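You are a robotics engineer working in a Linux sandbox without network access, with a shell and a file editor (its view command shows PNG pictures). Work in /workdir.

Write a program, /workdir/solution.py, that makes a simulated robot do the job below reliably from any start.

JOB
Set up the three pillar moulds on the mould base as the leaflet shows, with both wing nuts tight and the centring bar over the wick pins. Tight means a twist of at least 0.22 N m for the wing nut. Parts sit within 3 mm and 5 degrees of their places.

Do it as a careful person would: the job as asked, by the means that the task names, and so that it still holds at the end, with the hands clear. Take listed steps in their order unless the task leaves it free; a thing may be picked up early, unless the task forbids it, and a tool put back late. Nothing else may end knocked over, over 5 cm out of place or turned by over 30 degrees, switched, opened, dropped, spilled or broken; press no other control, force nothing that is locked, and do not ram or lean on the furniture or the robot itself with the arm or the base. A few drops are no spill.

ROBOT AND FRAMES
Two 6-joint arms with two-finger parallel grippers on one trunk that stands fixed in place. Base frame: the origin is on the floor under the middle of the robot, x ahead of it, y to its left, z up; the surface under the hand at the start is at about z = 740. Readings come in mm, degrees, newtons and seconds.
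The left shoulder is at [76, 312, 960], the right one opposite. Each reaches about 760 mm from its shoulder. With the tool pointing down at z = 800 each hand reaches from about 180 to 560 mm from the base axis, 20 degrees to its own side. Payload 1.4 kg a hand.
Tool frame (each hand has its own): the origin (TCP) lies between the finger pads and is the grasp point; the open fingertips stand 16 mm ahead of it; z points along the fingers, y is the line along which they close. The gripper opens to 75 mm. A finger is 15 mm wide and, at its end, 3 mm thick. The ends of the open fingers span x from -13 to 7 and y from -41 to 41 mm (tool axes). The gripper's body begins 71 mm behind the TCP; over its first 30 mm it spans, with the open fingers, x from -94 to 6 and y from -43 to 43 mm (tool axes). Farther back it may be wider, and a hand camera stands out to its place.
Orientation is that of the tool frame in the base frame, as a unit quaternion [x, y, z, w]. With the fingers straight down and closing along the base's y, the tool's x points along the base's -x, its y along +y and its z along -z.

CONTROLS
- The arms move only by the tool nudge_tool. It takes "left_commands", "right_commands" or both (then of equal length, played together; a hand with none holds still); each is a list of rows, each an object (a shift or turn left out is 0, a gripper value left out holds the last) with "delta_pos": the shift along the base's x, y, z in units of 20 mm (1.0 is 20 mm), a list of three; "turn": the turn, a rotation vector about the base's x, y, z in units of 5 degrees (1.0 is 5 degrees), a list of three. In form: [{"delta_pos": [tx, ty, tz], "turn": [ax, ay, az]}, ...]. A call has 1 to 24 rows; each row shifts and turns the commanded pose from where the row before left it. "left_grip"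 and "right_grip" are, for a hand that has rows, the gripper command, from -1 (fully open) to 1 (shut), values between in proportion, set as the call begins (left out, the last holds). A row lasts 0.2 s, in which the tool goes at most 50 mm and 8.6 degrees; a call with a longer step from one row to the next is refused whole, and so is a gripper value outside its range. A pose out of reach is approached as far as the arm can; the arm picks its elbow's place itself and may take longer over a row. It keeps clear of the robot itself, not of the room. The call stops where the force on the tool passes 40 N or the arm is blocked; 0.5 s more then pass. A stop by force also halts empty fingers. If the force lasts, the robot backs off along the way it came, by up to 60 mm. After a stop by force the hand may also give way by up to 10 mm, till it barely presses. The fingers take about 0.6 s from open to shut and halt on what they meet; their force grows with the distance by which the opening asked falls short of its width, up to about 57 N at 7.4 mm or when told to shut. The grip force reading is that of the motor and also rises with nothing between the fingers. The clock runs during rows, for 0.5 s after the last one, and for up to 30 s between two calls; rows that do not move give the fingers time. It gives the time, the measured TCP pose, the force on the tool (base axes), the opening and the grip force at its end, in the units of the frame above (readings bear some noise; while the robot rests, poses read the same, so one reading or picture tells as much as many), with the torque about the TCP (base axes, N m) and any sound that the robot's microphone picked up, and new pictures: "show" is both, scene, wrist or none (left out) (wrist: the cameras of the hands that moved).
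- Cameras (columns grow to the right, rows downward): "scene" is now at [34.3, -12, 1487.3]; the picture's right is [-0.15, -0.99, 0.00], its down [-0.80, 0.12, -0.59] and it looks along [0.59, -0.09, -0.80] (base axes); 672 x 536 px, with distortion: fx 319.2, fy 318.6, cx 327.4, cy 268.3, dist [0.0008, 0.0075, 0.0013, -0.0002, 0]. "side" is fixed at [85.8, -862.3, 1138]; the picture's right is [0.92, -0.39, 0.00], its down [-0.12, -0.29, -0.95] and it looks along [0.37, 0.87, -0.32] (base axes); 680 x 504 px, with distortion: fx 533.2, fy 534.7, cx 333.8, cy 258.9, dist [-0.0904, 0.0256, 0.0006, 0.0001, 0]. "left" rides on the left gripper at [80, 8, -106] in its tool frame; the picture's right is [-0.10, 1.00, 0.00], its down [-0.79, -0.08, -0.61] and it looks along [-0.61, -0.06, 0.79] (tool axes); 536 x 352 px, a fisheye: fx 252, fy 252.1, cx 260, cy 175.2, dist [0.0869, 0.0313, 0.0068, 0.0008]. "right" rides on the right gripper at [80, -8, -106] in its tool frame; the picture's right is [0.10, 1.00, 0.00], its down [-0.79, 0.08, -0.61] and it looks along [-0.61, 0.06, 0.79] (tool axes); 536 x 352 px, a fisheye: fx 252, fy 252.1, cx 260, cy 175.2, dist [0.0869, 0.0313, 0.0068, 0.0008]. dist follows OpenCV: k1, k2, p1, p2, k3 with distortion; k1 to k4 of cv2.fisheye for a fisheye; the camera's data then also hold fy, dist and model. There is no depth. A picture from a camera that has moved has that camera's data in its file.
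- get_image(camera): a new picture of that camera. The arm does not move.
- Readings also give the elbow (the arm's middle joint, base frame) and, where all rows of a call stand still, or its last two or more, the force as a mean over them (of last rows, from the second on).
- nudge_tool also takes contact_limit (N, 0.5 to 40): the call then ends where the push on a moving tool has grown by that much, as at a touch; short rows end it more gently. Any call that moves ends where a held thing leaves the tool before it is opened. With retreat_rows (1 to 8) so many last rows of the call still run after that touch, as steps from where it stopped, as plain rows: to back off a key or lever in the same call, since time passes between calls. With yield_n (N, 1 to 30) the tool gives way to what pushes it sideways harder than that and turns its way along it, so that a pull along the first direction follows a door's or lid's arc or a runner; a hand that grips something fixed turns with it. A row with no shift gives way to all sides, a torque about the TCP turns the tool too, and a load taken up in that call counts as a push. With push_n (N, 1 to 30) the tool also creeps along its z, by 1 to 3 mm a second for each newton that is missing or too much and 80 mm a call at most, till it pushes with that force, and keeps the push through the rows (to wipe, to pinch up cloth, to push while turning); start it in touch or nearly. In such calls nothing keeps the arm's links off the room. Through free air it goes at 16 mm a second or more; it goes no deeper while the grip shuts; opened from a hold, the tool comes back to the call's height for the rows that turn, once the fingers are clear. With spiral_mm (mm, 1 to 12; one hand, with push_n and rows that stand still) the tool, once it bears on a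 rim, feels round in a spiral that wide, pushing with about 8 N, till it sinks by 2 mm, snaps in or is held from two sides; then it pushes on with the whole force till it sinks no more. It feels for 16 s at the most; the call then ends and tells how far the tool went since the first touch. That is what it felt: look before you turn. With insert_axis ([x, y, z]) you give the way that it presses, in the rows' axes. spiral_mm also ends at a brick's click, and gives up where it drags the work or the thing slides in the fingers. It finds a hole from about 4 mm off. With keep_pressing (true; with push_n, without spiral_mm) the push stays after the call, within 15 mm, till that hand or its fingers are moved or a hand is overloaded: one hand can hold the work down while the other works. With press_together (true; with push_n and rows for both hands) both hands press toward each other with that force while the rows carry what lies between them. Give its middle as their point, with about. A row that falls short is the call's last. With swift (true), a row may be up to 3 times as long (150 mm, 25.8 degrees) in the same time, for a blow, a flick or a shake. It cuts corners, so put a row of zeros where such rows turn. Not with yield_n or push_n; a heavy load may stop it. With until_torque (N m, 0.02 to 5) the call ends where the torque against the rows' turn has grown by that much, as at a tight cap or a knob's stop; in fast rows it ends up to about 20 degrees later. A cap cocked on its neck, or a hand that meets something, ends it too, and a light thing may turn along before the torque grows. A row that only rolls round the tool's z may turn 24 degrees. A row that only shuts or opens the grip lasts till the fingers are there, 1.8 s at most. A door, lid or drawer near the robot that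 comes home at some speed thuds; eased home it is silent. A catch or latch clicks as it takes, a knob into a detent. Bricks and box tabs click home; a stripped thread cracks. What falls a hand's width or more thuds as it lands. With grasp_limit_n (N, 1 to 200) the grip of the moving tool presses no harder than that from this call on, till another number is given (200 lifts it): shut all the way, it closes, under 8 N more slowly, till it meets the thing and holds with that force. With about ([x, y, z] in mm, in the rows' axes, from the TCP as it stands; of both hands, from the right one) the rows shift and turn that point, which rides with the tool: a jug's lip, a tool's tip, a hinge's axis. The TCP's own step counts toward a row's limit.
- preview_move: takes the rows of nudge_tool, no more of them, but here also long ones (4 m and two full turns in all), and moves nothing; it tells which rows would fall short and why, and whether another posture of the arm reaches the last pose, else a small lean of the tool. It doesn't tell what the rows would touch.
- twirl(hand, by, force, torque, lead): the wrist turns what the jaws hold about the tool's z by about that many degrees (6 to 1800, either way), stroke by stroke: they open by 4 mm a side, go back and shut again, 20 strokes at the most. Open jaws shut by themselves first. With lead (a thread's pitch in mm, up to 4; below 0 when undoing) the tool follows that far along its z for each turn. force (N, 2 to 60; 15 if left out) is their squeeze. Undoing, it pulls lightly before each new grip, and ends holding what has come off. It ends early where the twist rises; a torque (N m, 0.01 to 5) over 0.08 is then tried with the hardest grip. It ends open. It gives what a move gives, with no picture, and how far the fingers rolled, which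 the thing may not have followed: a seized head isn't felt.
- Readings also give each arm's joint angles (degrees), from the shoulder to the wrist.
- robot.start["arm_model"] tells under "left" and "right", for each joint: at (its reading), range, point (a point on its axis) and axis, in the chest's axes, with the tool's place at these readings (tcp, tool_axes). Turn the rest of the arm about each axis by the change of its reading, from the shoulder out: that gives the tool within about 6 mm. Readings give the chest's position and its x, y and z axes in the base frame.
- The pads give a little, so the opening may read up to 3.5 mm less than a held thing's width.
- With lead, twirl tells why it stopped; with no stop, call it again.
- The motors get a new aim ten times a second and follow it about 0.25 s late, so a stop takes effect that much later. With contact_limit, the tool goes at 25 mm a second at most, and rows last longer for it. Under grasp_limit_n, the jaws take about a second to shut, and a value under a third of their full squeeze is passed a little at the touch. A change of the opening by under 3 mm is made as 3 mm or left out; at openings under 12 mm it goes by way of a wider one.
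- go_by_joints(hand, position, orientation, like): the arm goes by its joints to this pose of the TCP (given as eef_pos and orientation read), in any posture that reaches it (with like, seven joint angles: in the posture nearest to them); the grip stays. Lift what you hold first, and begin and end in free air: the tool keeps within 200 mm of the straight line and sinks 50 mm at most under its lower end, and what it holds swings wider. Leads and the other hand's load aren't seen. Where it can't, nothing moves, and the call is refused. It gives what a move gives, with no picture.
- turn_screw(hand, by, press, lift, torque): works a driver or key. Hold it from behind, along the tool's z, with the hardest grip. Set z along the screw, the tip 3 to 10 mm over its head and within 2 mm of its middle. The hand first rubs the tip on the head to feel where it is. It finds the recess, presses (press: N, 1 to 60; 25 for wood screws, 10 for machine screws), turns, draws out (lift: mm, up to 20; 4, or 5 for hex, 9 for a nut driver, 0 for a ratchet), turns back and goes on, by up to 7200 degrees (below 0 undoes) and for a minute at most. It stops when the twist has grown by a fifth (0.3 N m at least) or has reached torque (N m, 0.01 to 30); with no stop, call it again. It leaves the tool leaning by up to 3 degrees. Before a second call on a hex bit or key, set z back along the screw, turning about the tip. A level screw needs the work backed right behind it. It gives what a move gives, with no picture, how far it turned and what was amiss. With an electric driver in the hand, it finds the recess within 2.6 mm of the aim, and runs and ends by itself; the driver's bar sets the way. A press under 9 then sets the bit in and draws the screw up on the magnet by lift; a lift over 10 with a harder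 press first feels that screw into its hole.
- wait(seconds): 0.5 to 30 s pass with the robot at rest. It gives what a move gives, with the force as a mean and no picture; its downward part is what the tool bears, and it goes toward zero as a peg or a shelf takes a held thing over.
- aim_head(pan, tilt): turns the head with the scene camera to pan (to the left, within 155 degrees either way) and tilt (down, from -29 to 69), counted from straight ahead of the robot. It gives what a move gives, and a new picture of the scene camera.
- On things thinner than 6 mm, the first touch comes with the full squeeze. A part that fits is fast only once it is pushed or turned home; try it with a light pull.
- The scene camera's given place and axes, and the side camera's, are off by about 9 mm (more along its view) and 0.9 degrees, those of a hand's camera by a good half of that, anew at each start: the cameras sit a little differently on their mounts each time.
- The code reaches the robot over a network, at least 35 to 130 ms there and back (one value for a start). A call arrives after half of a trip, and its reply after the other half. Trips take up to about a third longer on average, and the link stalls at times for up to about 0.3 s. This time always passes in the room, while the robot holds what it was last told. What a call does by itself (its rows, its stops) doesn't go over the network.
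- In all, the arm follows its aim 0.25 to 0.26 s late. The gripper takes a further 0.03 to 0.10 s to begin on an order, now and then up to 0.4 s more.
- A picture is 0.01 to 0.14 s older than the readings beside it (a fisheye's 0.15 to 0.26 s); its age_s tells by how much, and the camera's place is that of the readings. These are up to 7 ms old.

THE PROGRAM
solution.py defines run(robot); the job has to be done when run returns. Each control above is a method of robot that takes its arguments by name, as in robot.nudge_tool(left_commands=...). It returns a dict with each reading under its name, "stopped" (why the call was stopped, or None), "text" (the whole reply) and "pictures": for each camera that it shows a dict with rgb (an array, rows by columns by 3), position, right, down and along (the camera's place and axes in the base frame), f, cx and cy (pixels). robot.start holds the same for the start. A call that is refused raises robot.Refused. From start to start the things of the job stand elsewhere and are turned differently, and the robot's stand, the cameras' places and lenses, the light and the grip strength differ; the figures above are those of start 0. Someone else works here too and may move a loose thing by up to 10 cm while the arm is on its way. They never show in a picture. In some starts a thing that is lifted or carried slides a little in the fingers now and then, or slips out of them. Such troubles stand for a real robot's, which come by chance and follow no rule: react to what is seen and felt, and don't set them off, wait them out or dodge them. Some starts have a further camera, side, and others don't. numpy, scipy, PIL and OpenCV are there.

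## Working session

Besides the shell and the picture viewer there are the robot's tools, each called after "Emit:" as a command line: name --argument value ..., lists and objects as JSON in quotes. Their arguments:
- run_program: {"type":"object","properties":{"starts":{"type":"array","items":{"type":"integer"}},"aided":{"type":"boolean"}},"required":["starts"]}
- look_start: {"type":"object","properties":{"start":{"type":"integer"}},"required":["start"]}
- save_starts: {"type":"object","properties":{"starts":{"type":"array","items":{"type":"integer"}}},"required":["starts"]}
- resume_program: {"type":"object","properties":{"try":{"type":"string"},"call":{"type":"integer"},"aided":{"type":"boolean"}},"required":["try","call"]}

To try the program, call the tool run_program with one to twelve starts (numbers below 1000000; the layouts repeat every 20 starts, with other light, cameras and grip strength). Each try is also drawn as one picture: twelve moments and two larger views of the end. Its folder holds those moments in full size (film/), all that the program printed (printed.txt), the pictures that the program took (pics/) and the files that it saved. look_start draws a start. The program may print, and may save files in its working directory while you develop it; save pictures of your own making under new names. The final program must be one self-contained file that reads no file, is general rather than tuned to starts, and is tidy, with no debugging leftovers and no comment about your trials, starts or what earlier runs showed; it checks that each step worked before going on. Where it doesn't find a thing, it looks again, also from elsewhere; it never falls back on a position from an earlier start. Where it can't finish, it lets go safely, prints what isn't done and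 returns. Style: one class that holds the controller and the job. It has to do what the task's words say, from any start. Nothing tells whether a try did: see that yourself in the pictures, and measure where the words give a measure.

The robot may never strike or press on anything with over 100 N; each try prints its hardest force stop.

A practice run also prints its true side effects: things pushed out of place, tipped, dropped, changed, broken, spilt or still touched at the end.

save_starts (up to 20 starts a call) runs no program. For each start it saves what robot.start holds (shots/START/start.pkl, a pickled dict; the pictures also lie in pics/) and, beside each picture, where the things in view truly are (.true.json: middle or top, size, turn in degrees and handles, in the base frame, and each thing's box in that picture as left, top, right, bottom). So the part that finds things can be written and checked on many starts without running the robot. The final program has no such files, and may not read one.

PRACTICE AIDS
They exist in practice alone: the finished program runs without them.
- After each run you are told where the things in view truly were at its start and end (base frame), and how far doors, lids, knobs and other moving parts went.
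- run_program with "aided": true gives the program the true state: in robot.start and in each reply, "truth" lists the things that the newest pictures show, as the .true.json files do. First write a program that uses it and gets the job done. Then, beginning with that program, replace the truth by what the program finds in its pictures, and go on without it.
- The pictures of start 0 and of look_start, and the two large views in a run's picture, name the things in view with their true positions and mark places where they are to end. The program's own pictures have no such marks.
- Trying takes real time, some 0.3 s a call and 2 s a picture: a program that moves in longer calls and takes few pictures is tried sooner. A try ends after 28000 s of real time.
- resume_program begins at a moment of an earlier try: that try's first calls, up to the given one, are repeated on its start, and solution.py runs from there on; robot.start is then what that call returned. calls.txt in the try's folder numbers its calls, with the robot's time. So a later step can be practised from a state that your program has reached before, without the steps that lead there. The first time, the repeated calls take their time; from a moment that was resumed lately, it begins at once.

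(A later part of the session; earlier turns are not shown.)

```bash
cd /workdir; cat src/job.py
```

```text
from ctl import *
#--
    def check_hold(self, arm, v):
        """See how the held part sits in the fingers."""
        held = arm.held
        lever = np.eye(6)
        lever[:3, 3:] = np.radians(np.cross(np.eye(3), held.first[:3, 3] - held.grasp.pad)).T
        doubt = lever @ np.diag(held.part.give) ** 2 @ lever.T
        tool = v.T @ inv(arm.mount)
        held.part.T = tool @ held.T
        others = [(shape, inv(tool) @ T) for shape, T in self.around(held.part, held.part.T)]
        own = Bag(**{**vars(v), 'T': arm.mount})
        found = max((fit([own], held.part.shape, frame(x * X) @ held.T, doubt, others, (6, 4, 3, 2, 2), held.first) for x in (0, -3, 3)),
                    key=lambda f: f.score)
        if found.score > .4:
            held.T = found.T
        held.part.T = tool @ held.T

    # Planning

    def awkwardness(self, arm, part, poses, aims, opening, rise, touch):
        """The cost of working on a part with the tool at each pose; infinite where it is out of reach or meets something."""
        cost = np.full(len(poses), np.inf)
        at = np.flatnonzero((poses[:, 2, 2] < -.05) & (abs(poses[:, 2, 1]) < .6))
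        ways = np.array([poses[at], poses[at] @ frame(-BACK * Z), frame(rise * Z) @ poses[at]])
        q = joints(arm, ways)
        spare = room(arm, q).min(0)
        fine = spare > 1
        if fine.any():
            free = np.minimum(*(self.clearance(arm, way, min(75, opening), part, touch) for way in ways[:2, fine]))
            sight = np.linspace((ways[0, fine] @ arm.mount)[:, :3, 3], aims[at[fine]], 30, axis=1)[:, :-3]
            way_in = np.minimum(*(self.headroom(arm, ways[0, fine] @ frame(-back * Z), min(75, opening), part) for back in (BACK, 22)))
            cost[at[fine]] = np.where(free > 0, 12 / spare[fine] + 6 / (abs(free) + .5) + (q[0, fine, 5] / 150) ** 2
                                      + np.interp(q[:, fine, 2].min(0), [28, 36, 48], [12, 5, 0]) + np.interp(way_in, [0, 15], [7, 0])
                                      + np.interp(self.least_gap(sight, 0, part), [0, 12], [4, 0]), np.inf)
        return cost

    def choices(self, part, places, rise, gape=None, grasps=None):
        """For each arm, place and grasp, how awkward the best tool pose is, and how the part is turned for it."""
        places = np.array(places)[:, None] @ part.same
        aims = places[..., :3, 3].reshape(-1, 3) + 12 * Z
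        cost = np.array([[self.awkwardness(arm, part, (places @ g.T).reshape(-1, 4, 4), aims, g.width + (gape or g.gape), rise, g.touch)
                          .reshape(places.shape[:2]) + g.cost / 2 for g in grasps or part.grasps] for arm in self.arms]).swapaxes(1, 2)
        return cost.min(3), places[np.arange(len(places))[:, None], cost.argmin(3)]

    def drafts(self, part, n):
        """Tool poses drawn at random, with their pads' points and closing lines: pinches from any side, and the proper grasps askew."""
        draw = self.chance
        for ends, across, width in part.pinches:
            S = part.T @ part.same[draw.integers(len(part.same), size=n)]
            skew, along, depth = draw.normal(0, .12, (n, 3)), draw.uniform(-1, 1, n), draw.uniform(5, 14.5, n)
            line = S[:, :3, :3] @ across
            y = unit(line + skew)
            z = unit(cross(y, cross(draw.normal(0, .8, (n, 3)) * [1, 1, 0] - Z, y)))
            R, pads = np.stack([cross(y, z), y, z], 2), np.outer(depth, Z) - 2 * X
            points = np.insert(np.mean(ends, 0) + np.outer(along, np.ptp(ends, axis=0) / 2), 3, 1, axis=1)
            poses = frames((S @ points[..., None])[:, :3, 0] - (R @ pads[..., None])[..., 0], R)
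            yield poses, pads, line, width, part.flat, 30 * np.linalg.norm(skew, axis=1) + 4 * abs(along) + depth / 2
        for g in part.grasps:
            skew = draw.normal(0, [11, 5, 8], (n // 5, 3))
            S = part.T @ part.same[draw.integers(len(part.same), size=len(skew))] @ g.T
            poses = S @ frames(g.pad, Rotation.from_rotvec(skew, degrees=True).as_matrix()) @ frame(-g.pad)
            yield poses, g.pad + 0 * skew, S[:, :3, 1], g.width, g.touch, np.linalg.norm(skew, axis=1) / 3 + g.cost / 2

    def improvise(self, part):
        """Rough grasps for shifting a part that the proper ones do not reach."""
        found = []
        for poses, pads, line, width, touch, own in self.drafts(part, 2500):
            for arm in self.arms:
                cost = own + np.maximum(*(self.awkwardness(arm, part, poses, poses[:, :3, 3], width + gape, 30, touch) for gape in (0, 13)))
                for i in np.argsort(cost)[:min(8, np.isfinite(cost).sum())]:
                    twist = frame(pads[i], turn(np.degrees(np.cross(line[i] @ poses[i, :3, :3], Y)))) @ frame(-pads[i])
                    found.append((cost[i], Bag(T=inv(part.T) @ poses[i], pad=pads[i], width=width, gape=13, touch=touch,
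                                               rough=True, twist=twist, cost=2 * own[i])))
        return [g for _, g in sorted(found, key=lambda pair: pair[0])[:10]]

    def rested(self, part, R, yaws, count):
        """Poses of the part, turned by R and then about the vertical, on free and level spots between it and the base."""
        ends = np.array([board.T[:3, 3] for board in self.boards])
        x, y = spread(ends[:, 0].mean() + np.arange(-100, 131, 23), np.arange(ends[1, 1] - 85, ends[0, 1] + 86, 23))
        P = np.c_[x, y, self.level_under(np.c_[x, y, x])]
        P = P[(P[:, 2] <= BOARD) & (self.least_gap((P + 45 * Z)[:, None], 0, part) > 35)]
        P = P[np.argsort(np.linalg.norm(P - part.T[:3, 3], axis=1) + np.linalg.norm(P - self.base.T[:3, 3], axis=1))]
        turns = ROUND[::24 // yaws] @ resting(part, R)
        half = np.ptp(put(turns[0], corners(part)), axis=0) / 2 + 8
        outline = np.column_stack(spread(*(np.linspace(-h, h, 2 + int(h / 8)) for h in half[:2]), [15])) @ ROUND[::24 // yaws, :3, :3].swapaxes(1, 2)
        chosen, poses = [], np.zeros((0, 4, 4))
        for p in P:
            if len(chosen) < count and all(np.linalg.norm(p - c) > 55 for c in chosen):
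                level = (self.level_under((outline + p).reshape(-1, 3)) == p[2]).reshape(yaws, -1).all(1)
                fine = level & (self.least_gap(outline + p, 0, part) > 14)
                chosen, poses = chosen + [p] * int(fine.any()), np.r_[poses, frame(p) @ turns[fine]]
        return poses

    def sweeps(self, arm, nut, T):
        """How far each grasp can turn a nut at T in one stroke, for starts ten degrees apart."""
        way = screwed(T[:3, 3], np.arange(0, 360, 10))[:, None] @ T @ np.array([g.T for g in nut.grasps])
        q = joints(arm, way)
        fine = (room(arm, q) > 2) & (q[..., 2] > 42) & (room(arm, joints(arm, way @ frame(-25 * Z))) > 0) & [not g.touch for g in nut.grasps]
        if fine.any():
            fine[fine] = self.clearance(arm, way[fine], 50, nut) > .5
        fine &= np.roll(fine, -1, 0) & (abs(np.roll(q[..., 5], -1, 0) - q[..., 5]) < 60)
        return np.array([np.cumprod(np.roll(fine, -k, 0), 0).sum(0) for k in range(36)]) * 10

    def goals(self, part):
        """The options for bringing a part home; a nut must leave the wrist room to turn it."""
        home = self.base.T @ part.home
        if part.kind != 'nut':
            return self.choices(part, [home], part.rise, 7)
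        sweeps = np.array([self.sweeps(arm, part, home) for arm in self.arms])
        places = home @ frames(np.zeros(3), spin(Z, -np.arange(0, 360, 10)))
        cost = np.array([[self.awkwardness(arm, part, places @ g.T, places[:, :3, 3] + 12 * Z, 50, part.rise + 4, False) + 20 * (g.width < 30)
                          for g in part.grasps] for arm in self.arms]).swapaxes(1, 2)
        cost = np.where(sweeps > 70, cost + 4 - np.minimum(sweeps, 200) / 40, np.inf)
        return cost, np.broadcast_to(places[:, None], sweeps.shape + (4, 4))

    def plan(self, part):
        """The next move of a part: straight to its goal if that is easy, else to a spot from which it is."""
        def move(grasps, start, end, final):
            cost = start[0] + end[0] + self.chance.uniform(0, 2 * int(part.failures), start[0].shape)
            i, j, k = np.unravel_index(cost.argmin(), cost.shape)
            return Bag(cost=cost.min(), arm=self.arms[i], grasp=grasps[k], start=start[1][i, 0, k], end=end[1][i, j, k], final=final)
        start = self.choices(part, [part.T], 30)
        lying = part.T[2, 2] < .8 if part.kind == 'nut' else abs(part.T[2, 2]) < .8
        final = not (lying and part.kind == 'nut')
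        if final:
            goal = self.goals(part)
        else:
            goals = np.concatenate([self.rested(part, turn(X * lean), 12, 8) for lean in (24, 31, 37)])
            cost, poses = self.choices(part, goals, 30)
            goal = cost + np.interp(goals[:, 2, 2], [.8, .91], [6, 0])[:, None], poses
        moves = [move(part.grasps, start, goal, final)]
        stops = np.zeros((0, 4, 4))
        if moves[0].cost > (9 if final else 22) or part.failures > 2:
            if final and part.kind != 'pin':
                stops = self.rested(part, np.eye(3), 24 if len(part.same) < 24 else 1, 16)
            if lying:
                stops = np.r_[stops, self.rested(part, turn(X * part.leans[-1]), 12, 8)]
        if len(stops):
            cost, poses = self.choices(part, stops, 30)
            onward = (cost + goal[0].min(1, keepdims=True)).min((0, 2))[:, None] + 1
            moves.append(move(part.grasps, start, (cost + onward, poses), False))
            rough = self.improvise(part) if min(m.cost for m in moves) > (20 if part.kind == 'seal' else 35) or part.failures > 2 else []
            if rough:
                start = self.choices(part, [part.T], 30, grasps=rough)
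                for places, later in (stops, onward - 15), (self.rested(part, part.T[:3, :3], 12, 6), 40):
                    if len(places):
                        cost, poses = self.choices(part, places, 30, grasps=rough)
                        moves.append(move(rough, start, (cost + later, poses), False))
        best = min(moves, key=lambda m: m.cost)
        if best.cost == np.inf:
            raise Setback('no grasp is in reach')
        return best

    # Handling

    def take(self, arm, part, g, force):
        """Move in on a part from behind the grasp and shut the fingers on it."""
        before = arm.opening

        def give_up(why):
            self.grip(arm, before)
            self.back_off(arm)
            raise Setback(why)
        for back in (22, 8, 0):
            goal = part.T @ g.T @ frame(-back * Z)
            self.line(arm, goal)
            if (inv(self.pose(arm)) @ goal)[2, 3] > 4.5 and self.now[arm.side + '_force'] @ goal[:3, 2] < -8:
                give_up('something is in the way')
        self.settle(arm, part.T @ g.T, .8, 2, g.pad)
        if g.touch:
            self.line(arm, frame(-2 * Z) @ part.T @ g.T, touch=True)
        width = self.grip(arm, 0, force)
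        if not max(g.width * (.3 if g.rough else 1) - 5, 1) < width < g.width + (8 if g.rough else 3 if force < 200 else .5):
            give_up('the fingers did not close on it')
        first = moved(frame(), gap(inv(self.pose(arm)) @ part.T @ g.T, frame()) * [1, 0, 1, 0, 1, 0]) @ g.twist @ inv(g.T)
        arm.held = Bag(part=part, T=first, first=first, grasp=g, width=width, origin=part.T)

    def pick(self, move, part):
        """Lift a part after a last look, which tells more across the line of sight than along it."""
        arm, g = self.make_way(move.arm), move.grasp
        part.T = move.start
        self.grip(arm, min(75, g.width + g.gape))
        self.travel(arm, part.T @ g.T @ frame(-BACK * Z))
        v = self.look(arm, part.T[:3, 3])
        found = self.refit(part, [v], 14, [4, 4, .7, .5, .5, 2])
        if found.score < .35 or self.slid(part, [v], found) is not found:
            raise Setback('it is not where it was')
        depth = unit((part.T - v.T)[:3, 3] * [1, 1, 0])
        part.T = frame(-.7 * depth * np.clip((found.T - part.T)[:3, 3] @ depth, -3, 3)) @ found.T
        self.take(arm, part, g, part.force)
        self.line(arm, frame(30 * Z) @ self.pose(arm), 6)

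    def release(self, arm, back=BACK):
        held, arm.held = arm.held, None
        held.part.T = self.pose(arm) @ held.T
        self.grip(arm, np.clip(max(held.width, held.grasp.width - 1) + (7 if held.part.kind == 'plate' else 11), 14, 75))
        self.back_off(arm, back)

    def lower(self, arm, T, end=-1.):
        """Lower the held part toward a pose till it is there or bears on something."""
        stalls = 0
        while self.height(arm, T) > end and stalls < 2:
            before = self.height(arm, T)
            self.line(arm, frame(Z * min(before - 3.5, before * .4)) @ T @ inv(arm.held.T), 3, touch=True)
            stalls = stalls + 1 if before - self.height(arm, T) < 1 else 0

    def press(self, arm, T, force, shake):
        """Push the held part down toward a pose with a growing force."""
        held, drift = arm.held, np.zeros(6)
        miss = gap(self.pose(arm) @ held.T, T)
        for push in [*np.arange(4, force, 3), force, force]:
            before, goal = miss[2], frame(Z * miss[2]) @ T @ inv(held.T)
            drift += .5 * (joints(arm, goal) - joints(arm, self.pose(arm))) * (push > 4)
            stopped = self.bear(arm, goal, held.T[:3, 3], -push * Z, shake, drift)
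            miss = gap(self.pose(arm) @ held.T, T)
            if stopped or miss[2] < -6 or np.linalg.norm(miss[:2]) > 6 or (miss[2] < 1.5 and before - miss[2] < 1.2 and push > .7 * force):
                break
        self.relax(arm)

    def set_down(self, arm, T):
        """Put the held part down; one that leans is only skimmed onto its edge, from which it tips upright."""
        self.travel(arm, frame(25 * Z) @ T @ inv(arm.held.T))
        self.check_hold(arm, self.look(arm, T[:3, 3]))
        if .7 < T[2, 2] < .93:
            self.hover(arm, frame(14 * T[:3, 2] * [1, 1, 0]) @ T, 6)
            self.line(arm, T @ inv(arm.held.T), 3, touch=True)
        else:
            self.lower(arm, T, -4)
            self.relax(arm)
        self.release(arm)

    def plain_spot(self, arm, T):
        """A pose near T in which the camera sees the held part's foot against the bare table."""
        poses = frames(T[:3, 3] + [s * r + Z * h for h in (10, 50) for r in (50, 80, 110) for s in ring(1, 0, n=12)], T[:3, :3])
        poses = poses[(room(arm, joints(arm, poses)) > 2) & (self.clearance(arm, poses) > 15)]
        if not len(poses):
            return T
        feet, eyes = (poses @ arm.held.T)[:, :3, 3], (poses @ arm.mount)[:, :3, 3]
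        behind = np.linspace(feet, feet + (feet - eyes) * ((TABLE - feet[:, 2]) / (feet - eyes)[:, 2])[:, None], 8, axis=1)
        free = np.min([distance(t, behind).min(1) for t in self.things if t.T is not None and t is not arm.held.part], 0)
        return poses[np.argmax(np.minimum(free, 35) - np.linalg.norm(poses[:, :3, 3] - T[:3, 3], axis=1) / 20)]

    def hover(self, arm, T, height):
        """Bring the held part exactly over a pose."""
        self.settle(arm, frame(height * Z) @ T @ inv(arm.held.T), .6, 4, arm.held.T[:3, 3])

    def height(self, arm, T):
        """How far the held part is over a pose."""
        return (self.pose(arm) @ arm.held.T - T)[2, 3]

    def anchor(self, arm, thing, views, reach, doubt):
        """Let a thing whose place is known show where the hand is; gives the fit."""
        found = self.refit(thing, views, reach, doubt)
        if found.score > .45:
            shift = frame(thing.T[:3, 3] - found.T[:3, 3])
            arm.foot = shift @ arm.foot
            for v in views:
                v.T = shift @ v.T
        return found

    def take_aim(self, arm, T):
        """See where the held part and its place are from the hand."""
        part = arm.held.part
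        v = self.look(arm, T[:3, 3])
        if part.kind in ('pin', 'tube'):
            seal = min(self.seals, key=lambda s: np.linalg.norm(s.T[:3, 3] - T[:3, 3]))
            self.anchor(arm, seal, [v], 4, [1.5, 1.5, .2, .2, .2, .2])
        if part.kind != 'pin':
            self.check_hold(arm, v)

    def thread(self, arm, T):
        """Turn the held nut onto its stud, and try it with a light pull."""
        held = arm.held
        self.lower(arm, T, -4)
        down = frame(self.height(arm, T) * Z) @ T @ inv(held.T)
        self.bear(arm, down, held.T[:3, 3], -3 * Z)
        way = screwed(T[:3, 3], np.arange(5, 61, 5)) @ down
        self.follow(arm, way, touch=True)
        before = self.height(arm, T)
        self.bear(arm, way[-1], held.T[:3, 3], 5 * Z)
        caught = self.height(arm, T) < min(before + 3.5, 3.5)
        self.relax(arm)
        return caught

    def push_home(self, arm, T):
        """Lower the held part into its place and press it home."""
        part = arm.held.part
        self.lower(arm, T)
        self.press(arm, T, part.push, part.shake)
        self.look(arm, T[:3, 3])
        return self.height(arm, T) < part.mouth / 3 + 2.5

    def seat(self, arm, T):
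        """Bring the held part home, feeling about for its place if it does not go in at once."""
        held, part = arm.held, arm.held.part
        above = frame((part.rise + 8) * Z) @ T
        if part.kind == 'pin':
            self.travel(arm, self.plain_spot(arm, above @ inv(held.T)), 15)
            self.check_hold(arm, self.snap(arm))
        self.travel(arm, above @ inv(held.T), 15)
        self.hover(arm, T, part.rise + 4)
        self.take_aim(arm, T)
        across = unit((T @ inv(held.T))[:3, 1] * [1, 1, 0])
        for aside in (ASIDE[1:6] * 1.4 if part.kind == 'nut' else ASIDE) @ [np.cross(across, Z), across]:
            self.hover(arm, T, part.mouth + 4)
            self.take_aim(arm, T)
            self.hover(arm, frame(aside) @ T, part.mouth + 2.5)
            if (self.thread if part.kind == 'nut' else self.push_home)(arm, frame(aside) @ T):
                break
        else:
            self.hover(arm, T, part.rise + 8)
            raise Setback('it does not go into its place')
        self.release(arm, 25 if part.kind == 'nut' else BACK)
        part.T = frame(T[:3, 3], part.T[:3, :3]) if part.kind == 'nut' else T
        found = self.refit(part, [self.look(arm, T[:3, 3])], 6, [2, 2, 1, 2, 2, 2])
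        miss = abs(gap(found.T, part.T))
        part.seated = found.score > .3 and miss[:3].max() < 5 and miss[3:5].max() < 6
        if not part.seated:
            part.T = found.T
            raise Setback('it does not sit in its place')

    def install(self, part):
        """Take a part one move nearer to its place."""
        self.locate(part)
        self.inspect(part)
        home = self.base.T @ part.home
        miss = (part.T - home)[:3, 3]
        if part is not self.bar and np.linalg.norm(miss[:2]) < 2.2 and -10 < miss[2] < 2.2 and part.T[2, 2] > .996:
            part.seated, part.T = True, frame(home[:3, 3] + miss[2] * Z, spin(Z, angle(Z, X, part.T[:3, 0]))) if part.kind == 'nut' else home
            return
        move = self.plan(part)
        self.pick(move, part)
        part.failures += .4 * (not move.final)
        (self.set_down if not move.final else self.seat_bar if part is self.bar else self.seat)(move.arm, move.end)

    def stroke(self, nut):
        """Turn a nut on as far as a wrist goes; gives whether it is tight."""
        sweeps = np.array([self.sweeps(arm, nut, nut.T)[::18] for arm in self.arms])
        worth = np.minimum(sweeps, 200) / [1 + g.cost / 15 for g in nut.grasps]
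        worth /= np.reshape([1 + np.linalg.norm((self.pose(arm) - nut.T)[:3, 3]) / 900 for arm in self.arms], (2, 1, 1))
        i, j, k = np.unravel_index(worth.argmax(), worth.shape)
        if not sweeps[i, j, k]:
            raise Setback('no grasp is in reach')
        arm, g, nut.T = self.make_way(self.arms[i]), nut.grasps[k], nut.T @ nut.same[j]
        if not g.width + 9 < arm.opening < 52:
            self.grip(arm, g.width + 11)
        self.travel(arm, nut.T @ g.T @ frame(-25 * Z), 8)
        found = self.anchor(arm, nut, [self.look(arm, nut.T[:3, 3])], 6, [2, 2, .5, .3, .3, 8])
        if found.score > .45:
            nut.T = frame(nut.T[:3, 3], spin(Z, angle(Z, X, found.T[:3, 0])))
        self.take(arm, nut, g, 200)

        def turned(degrees):
            return screwed((self.pose(arm) @ arm.held.T)[:3, 3], degrees) @ self.pose(arm)
        start, tight = self.pose(arm), False
        if self.follow(arm, turned(np.arange(5, min(sweeps[i, j, k] + 1, 221), 5)), until_torque=.25):
            twists = []
            for _ in range(5):
                self.follow(arm, turned([2, 4]), touch=True)
                twists.append(self.now[arm.side + '_ft_torque'][2])
                tight = twists[-1] > TIGHT
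                if tight or twists[-1] < max(twists) - .08:
                    break
            self.relax(arm)
        after = screwed(nut.T[:3, 3], (10 - angle(Z, start[:3, 1], self.pose(arm)[:3, 1])) % 360 - 10) @ nut.T
        self.release(arm, 25)
        nut.T = after
        return tight

    def tighten(self, nut):
        """Screw a nut down; after a setback it has to be seen on its stud again."""
        if not nut.seated:
            return self.install(nut)
        try:
            nut.tight = any(self.stroke(nut) for _ in range(40))
        finally:
            nut.seated = nut.tight
            for arm in self.arms:
                if arm.held:
                    self.release(arm, 25)

    def tips(self, views):
        """Where the views show the tips of the pins, which lean in their holes."""
        found = []
        for pin in self.pins:
            top = frame(put(pin.T, 126 * Z))
            others = self.around(pin, top)
            T = slide(views, PIN_TIP, top, 18, others, level=True)
            found.append(fit(views, PIN_TIP, T, [3, 3, 2, 2, 2, 1], others, (3, 2, 2), slack=.3).T[:3, 3])
        return np.array(found)

    def slip_on(self, arm, T):
        """Slip the held bar over the pins at a slant, one by one, each following it to the next one's tip."""
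        held, views = arm.held, []
        for side in (-1, 1):
            self.travel(arm, carried(arm, self.raised(arm, T @ frame(55 * side * Y) @ inv(held.T), 42, 6)), 10)
            views.append(self.snap(arm) if views else self.look(arm, T[:3, 3]))
            self.check_hold(arm, views[-1])
        self.anchor(arm, self.plate, views, 6, [3, 3, 3, .3, .3, .3])
        tips = put(inv(T), self.tips(views))
        tips = tips[np.argsort(-tips[:, 0])]
        tips[:, 2] = tips[:, 2].mean()
        stages = [(pin, depth, 5) for pin in range(3) for depth in (-2.2, -2, 3)] + [(2, 8, 2.5), (2, 13, 0)]
        for pin, depth, slant in [(0, -12, 5), *stages]:
            goal = T @ frame(tips[pin] - depth * Z, turn(slant * Y)) @ frame(-HOLES[pin])
            self.line(arm, goal @ inv(held.T), 3, touch=True)
            if depth > 0 and (put(self.pose(arm) @ held.T, HOLES) - put(goal, HOLES))[:, 2].max() > 2.8:
                return False
        self.lay_bar(arm, T)
        self.check_hold(arm, self.snap(arm))
        return abs(put(inv(T) @ self.bar.T, HOLES)[:, 2]).max() < 6

    def lay_bar(self, arm, T):
        self.hover(arm, T, 3)
        self.lower(arm, T)
        self.relax(arm)

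    def seat_bar(self, arm, T):
        """Put the held bar over the pins, and shift it till it lies in the middle."""
        bar, g = self.bar, arm.held.grasp
        for _ in range(5):
            if self.slip_on(arm, T):
                break
            self.relax(arm)
            self.line(arm, frame(32 * Z) @ self.pose(arm), 4)
        else:
            raise Setback('it does not go over the pins')
        for tolerance in 1.6, 1.8, 2, 2.2, 2.4:
            self.release(arm)
            views = self.two_views(T[:3, 3], bar)
            for v in views:
                self.anchor(arm, self.plate, [v], 4, [2, 2, 2, .3, .3, .3])
            bar.T = T
            found, flat = (self.refit(bar, views, 12, [4, 4, loose, loose, loose, 3], .3) for loose in (3, .2))
            if flat.score < max(.4, found.score - .1):
                bar.T = found.T
                break
            bar.T = flat.T
            bar.seated = np.linalg.norm(put(inv(T) @ bar.T, HOLES) - HOLES, axis=1).max() < tolerance
            if bar.seated:
                return
            self.grip(self.make_way(arm), g.width + g.gape)
            self.travel(arm, bar.T @ g.T @ frame(-BACK * Z))
            self.anchor(arm, bar, [self.look(arm, T[:3, 3])], 6, [2, 2, 2, .3, .3, 1])
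            self.take(arm, bar, g, bar.force)
            self.lay_bar(arm, T)
        raise Setback('it does not sit in its place')

    def empty_hands(self):
        for arm in self.arms:
            if arm.held:
                self.set_down(arm, arm.held.origin)

    def persist(self, part, step, done):
        """Repeat a step till it has worked, putting back what is in hand after each setback."""
        for _ in range(16):
            if done():
                return
            try:
                self.empty_hands()
                step(part)
            except Setback as trouble:
                part.failures += 1
                print(f'{part.name}: {trouble}')
        if not done():
            raise LookupError(f'the {part.name} could not be set up')

    def get_ready(self):
        self.fold(self.left)
        for arm in self.arms:
            self.park(arm)
        self.find_bench()
        self.calibrate()

    def assemble(self):
        for part in self.parts:
            self.persist(part, self.install, lambda: part.seated)
            if part is self.nuts[-1]:
                for nut in self.nuts:
                    self.persist(nut, self.tighten, lambda: nut.tight)

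    def withdraw(self):
        self.empty_hands()
        for arm in self.arms:
            self.park(arm)

    def run(self):
        for steps in (self.get_ready, self.assemble), (self.withdraw,):
            try:
                for step in steps:
                    step()
            except (Setback, LookupError, self.robot.Refused) as trouble:
                print('Cannot go on:', trouble)
        undone = [f'{p.name} not in place' for p in self.parts if not p.seated] + ['wing nut not tight' for n in self.nuts if not n.tight]
        print('Not done: ' + ', '.join(undone) if undone else 'The moulds are set up.')


def run(robot):
    Moulds(robot).run()
```

```bash
cd /workdir; cat src/find.py src/kin.py
```

```text
from ctl import *
#--
    # Finding

    def level_under(self, P):
        """The height of the table, board, base or seated plate under the points."""
        z = np.full(len(P), TABLE)
        for mark in self.landmarks + [self.plate] * bool(self.plate.seated):
            if mark.T is not None:
                Q = put(inv(mark.T), P)
                for b in mark.blocks[mark.blocks[:, 6] == 0]:
                    z[(abs(Q[:, :2] - b[:2]) < b[3:5]).all(1)] = (mark.T[2, 3] if mark.grasps else TABLE) + b[2] + b[5]
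        return z

    def laid(self, part, T):
        """The nearest pose in which the part rests flat, and whether it then lies wholly on one level."""
        if part.kind == 'pin' and abs(T[2, 2]) > .8:
            return frame([*T[:2, 3], BOARD + 2], T[:3, :3]), True
        if part.kind == 'tube' and T[2, 2] < -.7:
            T = T @ part.same[-1]
        lean = min(part.leans, key=lambda a: abs(np.degrees(np.arccos(T[2, 2])) - a))
        way = np.cross(Z, T[:3, 2]) if lean else T[:3, 0]
        if lean and part.kind == 'nut':
            way = T[:3, 0] * np.sign(T[:3, 0] @ way)
        flat = frame(R=spin(Z, angle(Z, X, way))) @ resting(part, turn(X * lean))
        flat = frame((middle_of(part, T) - middle_of(part, flat)) * [1, 1, 0]) @ flat
        levels = self.level_under(put(flat, np.concatenate([s.edges[:, :3] for s in part.shape])))
        return frame(Z * levels.max()) @ flat, np.ptp(levels) < 1

    def tumble(self, part, middle, views):
        """Find how a nut lies, by trying all ways against the spans of its silhouettes."""
        ways, sightings = unit(ring(1, 0, n=16))[:, :2].T, []
        for v in views:
            _, labels, _, centres = cv2.connectedComponentsWithStats((v.channels[..., 4] > 120 * BRASSY).astype(np.uint8))
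            scale = v.f[0] / np.linalg.norm(v.T[:3, 3] - middle)
            near = np.linalg.norm(centres - pixel(v, middle), axis=1) < 20 * scale
            uv = np.argwhere(np.isin(labels, 1 + np.flatnonzero(near[1:])))[:, ::-1]
            if len(uv) > 60 * scale ** 2:
                sightings.append((v, (uv @ ways).max(0) + .5))
        if len(sightings) < 2:
            return Bag(T=frame(middle), score=0., seen=0.)
        across = [np.eye(3) - np.outer(*[ray(v, ways @ span / 8)] * 2) for v, span in sightings]
        middle = np.linalg.solve(sum(across) + np.eye(3) / 1e3, sum(a @ v.T[:3, 3] for a, (v, _) in zip(across, sightings)) + middle / 1e3)
        R = Rotation.random(4000, random_state=1).as_matrix()
        points = np.concatenate([s.points[::1 + len(s.points) // 20] for s in part.shape])
        centre = points[(points @ R[:, 0].T).argmax(0)].mean(0)
        points = (points - centre) @ R.swapaxes(1, 2) + middle
        misses = [(pixel(v, points) @ ways).max(1) - span for v, span in sightings]
        cost = sum(((m - m @ ways.T @ ways / 8) ** 2).mean(1) for m in misses)
        return max((fit(views, part.shape, frame(middle, R[i]) @ frame(-centre), [3, 3, 3, 15, 15, 15], reaches=(4, 3, 3, 2, 2), slack=.5)
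                    for i in np.argsort(cost)[:8]), key=lambda f: f.score)

    def candidate(self, thing, T, views):
        """Fit a thing whose footprint has been seen at T."""
        if thing.kind == 'nut':
            return self.tumble(thing, T[:3, 3] + (BOARD + 4) * Z, views)
        T = frame(TABLE * Z) @ T
        if not thing.grasps:
            f = fit(views, thing.shape, slide(views, thing.shape, T, 12), [20, 20, 10, 1, 1, 4], reaches=(6, 5, 3, 2, 2), prior=T)
            f.T = frame(at_height(views[0], pixel(views[0], f.T[:3, 3]), TABLE), spin(Z, angle(Z, X, f.T[:3, 0])))
            return f
        T[2, 3] += self.level_under(middle_of(thing, T)[None])[0] - TABLE + 9 * (thing.kind == 'plate')
        starts = [T, T @ ROUND[12]] if thing.kind == 'plate' else [T]
        others = self.around(thing, T)
        return max((fit(views, thing.shape, slide(views, thing.shape, S, 12, others, turns=(-8, 0, 8), level=True), [4, 4, 4, 6, 6, 6],
                        others, (4, 3, 3, 2, 2), slack=.7) for S in starts), key=lambda f: f.score)

    def search(self, things, views, zone):
        """Find things of one kind in a zone of the table, by their footprints first and then by their edges."""
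        found, first = [], things[0]
        for known in self.things:
            if known.T is not None and first.grasps and not (known is self.base and first.kind in ('seal', 'nut', 'plate')):
                zone = zone & (distance(known, np.insert(GROUND, 2, BOARD + 10, axis=2)) > 0)
        for k, (_, height, tint, _) in enumerate(first.looks):
            field = chart(views, TABLE + 4 + height, tint)
            for thing in things[:1] if first.kind in ('nut', 'pin') else things:
                lean, _, _, yaws = thing.looks[k]
                rest = resting(thing, turn(X * lean)) if thing.footprint is None else frame()
                footprint = put(rest, corners(thing))[:, :2] if thing.footprint is None else np.array(thing.footprint, float)
                for likeness, T in matches(field, footprint, yaws, zone, len(things) + 5):
                    f = self.candidate(thing, T @ rest, views)
                    f.worth = f.score * min(1, f.seen / 60) + .15 * min(likeness, 1.4)
                    found += [(f, t) for t in things if t.name == thing.name or t.kind == 'pin']
        for f, thing in sorted(found, key=lambda pair: -pair[0].worth):
            taken = any(t.T is not None and distance(t, middle_of(thing, f.T)[None])[0] < (0 if t.kind == 'board' else 4)
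                        for t in self.things if t.kind != 'board' or t.kind != thing.kind)
            phantom = any(np.linalg.norm(f.T[:3, 3] - p) < 12 for p in thing.phantoms)
            if thing.T is None and f.worth > thing.sure and not taken and not phantom:
                thing.T = f.T

    def find_bench(self):
        """Find the base, the boards and what stands behind them with the head's camera."""
        x, y = np.moveaxis(GROUND, 2, 0)
        for pan, tilt in (-8, 58), (-25, 52), (12, 52), (-8, 45):
            self.call('aim_head', pan=pan, tilt=tilt)
            picture = self.now['pictures']['scene']
            views = [make_view(picture, colour_cast(picture))]
            if self.base.T is None:
                self.search([self.base], views, x < 700)
            if self.base.T is not None:
                ahead, left = self.base.T[:2, 3]
                for thing, zone in zip(self.boards + self.furniture, (y > left + 100, y < left - 100, x > ahead + 90, x > ahead + 90)):
                    if thing.T is None:
                        self.search([thing], views, zone)
            if all(t.T is not None for t in self.landmarks + self.furniture):
                break
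        if any(t.T is None for t in self.landmarks):
            raise Setback('the base and the boards are not all in sight')
        self.shelf.T = frame(self.boards[0].T[:3, 3])
        self.rack_pins()

    def rack_pins(self):
        for pin, y in zip(self.pins, self.slots):
            if not pin.seated:
                pin.T = self.boards[0].T @ frame([91.5, y, 11])

    def miss_moved(self, views, skip=None):
        """Forget the loose parts that the views should show and do not."""
        for part in self.parts:
            if part.T is not None and not part.seated and part is not skip:
                found = fit(views, part.shape, part.T, [4, 4, 3, 8, 8, 8], self.around(part, part.T), (6, 4, 3, 2, 2), slack=1)
                if found.seen > 200 and found.score < .25:
                    part.T, self.changed = None, True

    def survey(self, afresh):
        """Look over the table from above and find the loose parts; afresh, from new sides and trusting nothing."""
        self.floor, views = TALL, []
        middles = [mark.T[:3, 3] + afresh * self.chance.uniform(-70, 70, 3) * [1, 1, 0] for mark in self.boards + [self.base] * afresh]
        for part in self.parts:
            if afresh and not part.seated:
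                part.T = None
        self.rack_pins()
        for middle in middles:
            arm = self.nearest(middle)
            for i, T in enumerate(self.outlooks(arm, middle, 5)):
                self.travel(arm, T, 35)
                views.append(self.look(arm, middle, 12 if i else 6))
        leaflet = self.furniture[0]
        if leaflet.T is not None:
            T = slide(views, leaflet.shape, leaflet.T, 24, turns=(-4, -2, 0, 2, 4), level=True)
            found = fit(views, leaflet.shape, T, [9, 9, .3, .2, .2, 3], reaches=(6, 4, 3, 2), slack=2)
            leaflet.T = found.T if found.score > .5 else leaflet.T
        self.miss_moved(views)
        zone = np.min([np.linalg.norm(GROUND - middle[:2], axis=2) for middle in middles], 0) < 350
        for kind in ('plate', 'seal', 'nut', 'tube', 'bar', 'pin'):
            lost = [p for p in self.parts if p.kind == kind and p.T is None]
            if lost:
                self.search(lost, views, zone)
        self.floor, self.changed = TABLE, False

    def locate(self, part):
        """Make sure that the part's place is known, and that of the others after a change."""
        for again in range(4):
            if part.T is None or self.changed:
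                self.survey(again > 0)
            if part.T is None:
                part.phantoms = []
        if part.T is None:
            raise LookupError(f'the {part.name} is nowhere to be seen')

    def two_views(self, middle, skip=None):
        """Close views of a point from two sides."""
        arm = self.nearest(middle)
        poses = self.vantages(arm, middle, (80, 110, 140), 20)
        if not len(poses):
            raise Setback('it lies out of reach')
        eyes = (poses @ arm.mount)[:, :3, 3]
        sights = unit(eyes - middle)
        cost = np.interp(self.least_gap(np.linspace(eyes, middle + 0 * eyes, 30, axis=1)[:, :-3], 0, skip), [0, 20], [2, 0])
        cost += np.arange(len(poses)) / len(poses) + np.linalg.norm(eyes - middle, axis=1) / 200 + self.chance.uniform(0, .2, len(poses))
        views = []
        for i in cost.argmin(), (cost + 5 * np.maximum(sights @ sights[cost.argmin()], .6)).argmin():
            self.travel(arm, poses[i])
            views.append(self.look(arm, middle, 12 if views else 5))
        return views

    def slid(self, part, views, found):
        """The better fit, if there is one, of a long part that has been slid along itself and so matches a wrong fit in most edges."""
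        length = max((found.T[:3, :3] * np.ptp(corners(part), axis=0)).T * [1, 1, 0], key=np.linalg.norm)
        if np.linalg.norm(length) < 70:
            return found
        others = self.around(part, found.T)
        rival = max((fit(views, part.shape, frame(s * unit(length)) @ found.T, [3] * 6, others, (5, 3, 2), slack=.5)
                     for s in range(-104, 105, 6) if abs(s) > 7), key=lambda f: (f.score - .4) * f.seen)
        better = (rival.score - .4) * rival.seen > max(found.score - .3, .1) * found.seen
        return rival if better and np.linalg.norm((rival.T - found.T)[:3, 3]) > 12 else found

    def inspect(self, part):
        """Look at a loose part from two sides and find how it lies."""
        views = self.two_views(middle_of(part, part.T), part)
        first, middle = part.T, middle_of(part, part.T)
        fits = [self.tumble(part, middle, views)] if part.kind == 'nut' else []
        for part.T in self.laid(part, first)[0], first:
            fits.append(self.refit(part, views, 12, [6, 6, 3, 8, 8, 8], .5))
        if max(f.score for f in fits) < .5:
            part.T = slide(views, part.shape, first, 45, self.around(part, first), turns=range(-15, 16, 5), level=True)
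            fits.append(self.refit(part, views, 6, [6, 6, 3, 8, 8, 8], .5))
        found = self.slid(part, views, max(fits, key=lambda f: f.score))
        T, even = self.laid(part, found.T)
        flat = fit(views, part.shape, T, [4, 4, .5, .4, .4, 6], self.around(part, T), (5, 4, 3, 2, 2), slack=.7)
        part.T = flat.T if flat.score > found.score - (.15 if even else .02) else found.T
        self.miss_moved(views, part)
        if max(flat.score, found.score) < .35:
            part.T, part.phantoms = None, [*part.phantoms, first[:3, 3]]
        if part.T is None or self.changed:
            raise Setback('things are not where they were')
from vis import *
#--
JOINTS = [0, 1, 3, 4, 5, 6]
STIFFNESS = np.radians([80, 80, 80, 10, 10, 10]) * 1000
SAG = np.array([0, .03, .03, .3, .75, .5])
FOLDED = [-28, 123, 82, 90]


def reading(reply, side):
    return frame(reply[side + '_eef_pos'], Rotation.from_quat(reply[side + '_orientation']).as_matrix())


def make_arm(start, side):
    model = start['arm_model'][side]
    chest = frame(start['chest position'], np.array(start['chest axes']).T)
    arm = Bag(side=side, at=np.array(model['at'])[JOINTS], limits=np.array(model['range'])[JOINTS],
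              points=put(chest, model['point'])[JOINTS], axes=unit(model['axis'])[JOINTS] @ chest[:3, :3].T,
              home=chest @ frame(model['tcp'], Rotation.from_matrix(np.array(model['tool_axes']).T).as_matrix()))
    arm.wrist = arm.points[5] + arm.axes[5] * ((arm.points[4] - arm.points[5]) @ arm.axes[5])
    arm.parked = np.array([0 if side == 'left' else -60, *FOLDED, 0.])
    return arm


def links(arm, q):
    """How far each of the six links has moved from its place in the arm's model; q may be an array of postures."""
    q = np.asarray(q, float)
    out = np.zeros((6,) + q.shape[:-1] + (4, 4))
    out[..., 3, 3] = 1
    for i, (point, axis) in enumerate(zip(arm.points, arm.axes)):
        R = spin(axis, q[..., i] - arm.at[i])
        out[i, ..., :3, :3], out[i, ..., :3, 3] = R, point - R @ point
        if i:
            out[i] = out[i - 1] @ out[i]
    return out


def forward(arm, q):
    return links(arm, q)[5] @ arm.home


def inverse(arm, T):
    """The elbow-up joint angles for one or many tool poses; the elbow is straight where the arm is too short."""
    up, pitch, _, _, swing, roll = arm.axes
    foot, shoulder, elbow, forearm = arm.points[:4]

    def apply(R, v):
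        return (R @ v[..., None])[..., 0]
    G = T @ inv(arm.home)
    wrist = G[..., :3, :3] @ arm.wrist + G[..., :3, 3] - foot
    outward = np.cross(up, pitch) * np.sign(np.cross(up, pitch) @ (arm.wrist - foot))
    q1 = angle(up, outward, wrist)
    R = spin(up, -q1) @ G[..., :3, :3]
    lean = angle(pitch, roll, R @ roll)
    R = spin(pitch, -lean) @ R
    q5 = angle(swing, roll, R @ roll)
    q6 = angle(roll, swing, spin(swing, -q5) @ R @ swing)
    span = apply(spin(up, -q1), wrist) + foot - spin(pitch, lean) @ (arm.wrist - forearm) - shoulder
    upper, lower = elbow - shoulder, forearm - elbow
    a, b = np.linalg.norm(upper), np.linalg.norm(lower)
    cos = ((span * span).sum(-1) - a * a - b * b) / (2 * a * b)
    bend = angle(pitch, upper, lower)
    q3 = np.sign(bend) * np.degrees(np.arccos(np.clip(cos, -1, 1))) - bend
    q2 = angle(pitch, upper + spin(pitch, q3) @ lower, span)
    middle = arm.limits.mean(1)
    return middle + wrap(arm.at + np.stack([q1, q2, q3, lean - q2 - q3, q5, q6], -1) - middle)


def gravity(arm, q):
    """The torque (N m) of the arm's own weight at each joint."""
    L = links(arm, q)
    p = arm.points
    masses = [(1, .6, (p[1] + p[2]) / 2), (1, .7, p[2]), (2, .5, (p[2] + p[3]) / 2), (2, .4, p[3]), (3, .4, p[4]),
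              (4, .4, p[5]), (5, .7, put(arm.home, [-35, 0, -85]))]
    torque = np.zeros(np.shape(q))
    for i in range(1, 6):
        lever = sum(kg * (L[k] @ [*at, 1] - L[i] @ [*p[i], 1]) for k, kg, at in masses if k >= i)[..., :3]
        torque[..., i] = (cross(lever, -.0098 * Z) * (L[i][..., :3, :3] @ arm.axes[i])).sum(-1)
    return torque


def strain(arm, q, point, force):
    """How far the joints' aims must lie beyond the joints for the arm to push on a point with a force."""
    L = links(arm, q)
    levers = point - np.einsum('nij,nj->ni', L[:, :3], np.c_[arm.points, np.ones(6)])
    return (np.cross(levers, force) * np.einsum('nij,nj->ni', L[:, :3, :3], arm.axes)).sum(1) / STIFFNESS


def set_errors(arm, errors):
    """Take on the errors of the camera's mount, the joints' zeros, their sag and the arm's foot."""
    mount, arm.offset, sag, foot = errors
    arm.mount = arm.given @ frame(mount[:3], turn(mount[3:]))
    arm.sag = SAG + sag
    arm.foot = arm.stand = frame(arm.points[0] + foot[:3], turn(foot[3:] - .9 * Y)) @ frame(-arm.points[0])


def carried(arm, q, play=0):
    """Where the tool truly is at these joint readings."""
    return arm.foot @ forward(arm, q + play + arm.offset + arm.sag * gravity(arm, q))


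def joints(arm, T):
    """The joint readings at which the tool truly is at these poses."""
    q = inverse(arm, inv(arm.foot) @ T)
    return q - arm.offset - arm.sag * gravity(arm, q)


def between(A, B, step=30., degrees=6.):
    """Poses on the straight way from A to B, without A."""
    d = gap(B, A)
    n = int(max(np.linalg.norm(d[:3]) / step, np.linalg.norm(d[3:]) / degrees)) + 1
    return np.array([moved(A, d * (i + 1) / n) for i in range(n)])


def pointing(azimuth, tilt=0., roll=0.):
    """Tool axes that point down, leaning toward the azimuth by tilt and rolled about the tool's own z."""
    return spin(Z, azimuth) @ spin(Y, 180 - np.asarray(tilt, float)) @ spin(Z, roll)


def room(arm, q):
    """How many degrees the postures keep from the joints' limits, from a stretched elbow and from the other arm."""
    limits = arm.limits + [[0, 0], [0, 0], [26, -18], [0, 0], [15, -15], [0, 0]]
    apart = np.linalg.norm(forward(arm, q)[..., None, :2, 3] - arm.neighbour, axis=-1)
    return np.concatenate([q - limits[:, 0], limits[:, 1] - q, (apart - 200) / 4], -1).min(-1)


@lru_cache
def hand_balls(opening):
    """Balls (x, y, z, radius) in the tool frame that fill the hand, the more amply the farther from its tips."""
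    balls = []
    for z in (14.5, 11, 7, 2, -4, -11, -19, -28, -38, -48):
        r = np.interp(z, [-48, -36, -11, 16], [12.5, 9, 3.8, 1.4])
        back = np.interp(z, [-45, -38, -24, 0, 16], [-97, -70, -42, -21, -7.6])
        for x in np.linspace(back + r, 6.5 - r, int((6.5 - back) / max(1.8 * r, 4)) + 1):
            balls += [(x, side * (opening / 2 + r), z, r) for side in (-1, 1)]
    balls += [(x, y, -60, 15) for x in (-82, -58, -33, -8) for y in (-32, -11, 11, 32)]
    balls += [(x, y, -84, 15) for x in (-82, -45, -8) for y in (-30, 0, 30)]
    balls += [(-44, 0, z, 32) for z in (-110, -140, -170)] + [(85, 0, -117, 26), (50, 0, -120, 14), (15, 0, -120, 16)]
    balls = np.array(balls, float)
    balls[:, 3] += .03 * (14.5 - balls[:, 2])
    return balls


def distance(thing, P):
    """Signed distance of points from a thing's blocks (middle, half sizes, whether round about z)."""
    Q = (P - thing.T[:3, 3]) @ (thing.T[:3, :3] @ thing.slope)
    least = np.full(Q.shape[:-1], 1e3)
    for block in thing.blocks:
        d = abs(Q - block[:3])
        if block[6]:
            d[..., 0], d[..., 1] = np.hypot(d[..., 0], d[..., 1]), -1e3
        d -= block[3:6]
        least = np.minimum(least, np.linalg.norm(np.maximum(d, 0), axis=-1) + np.minimum(d.max(-1), 0))
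    return least
```

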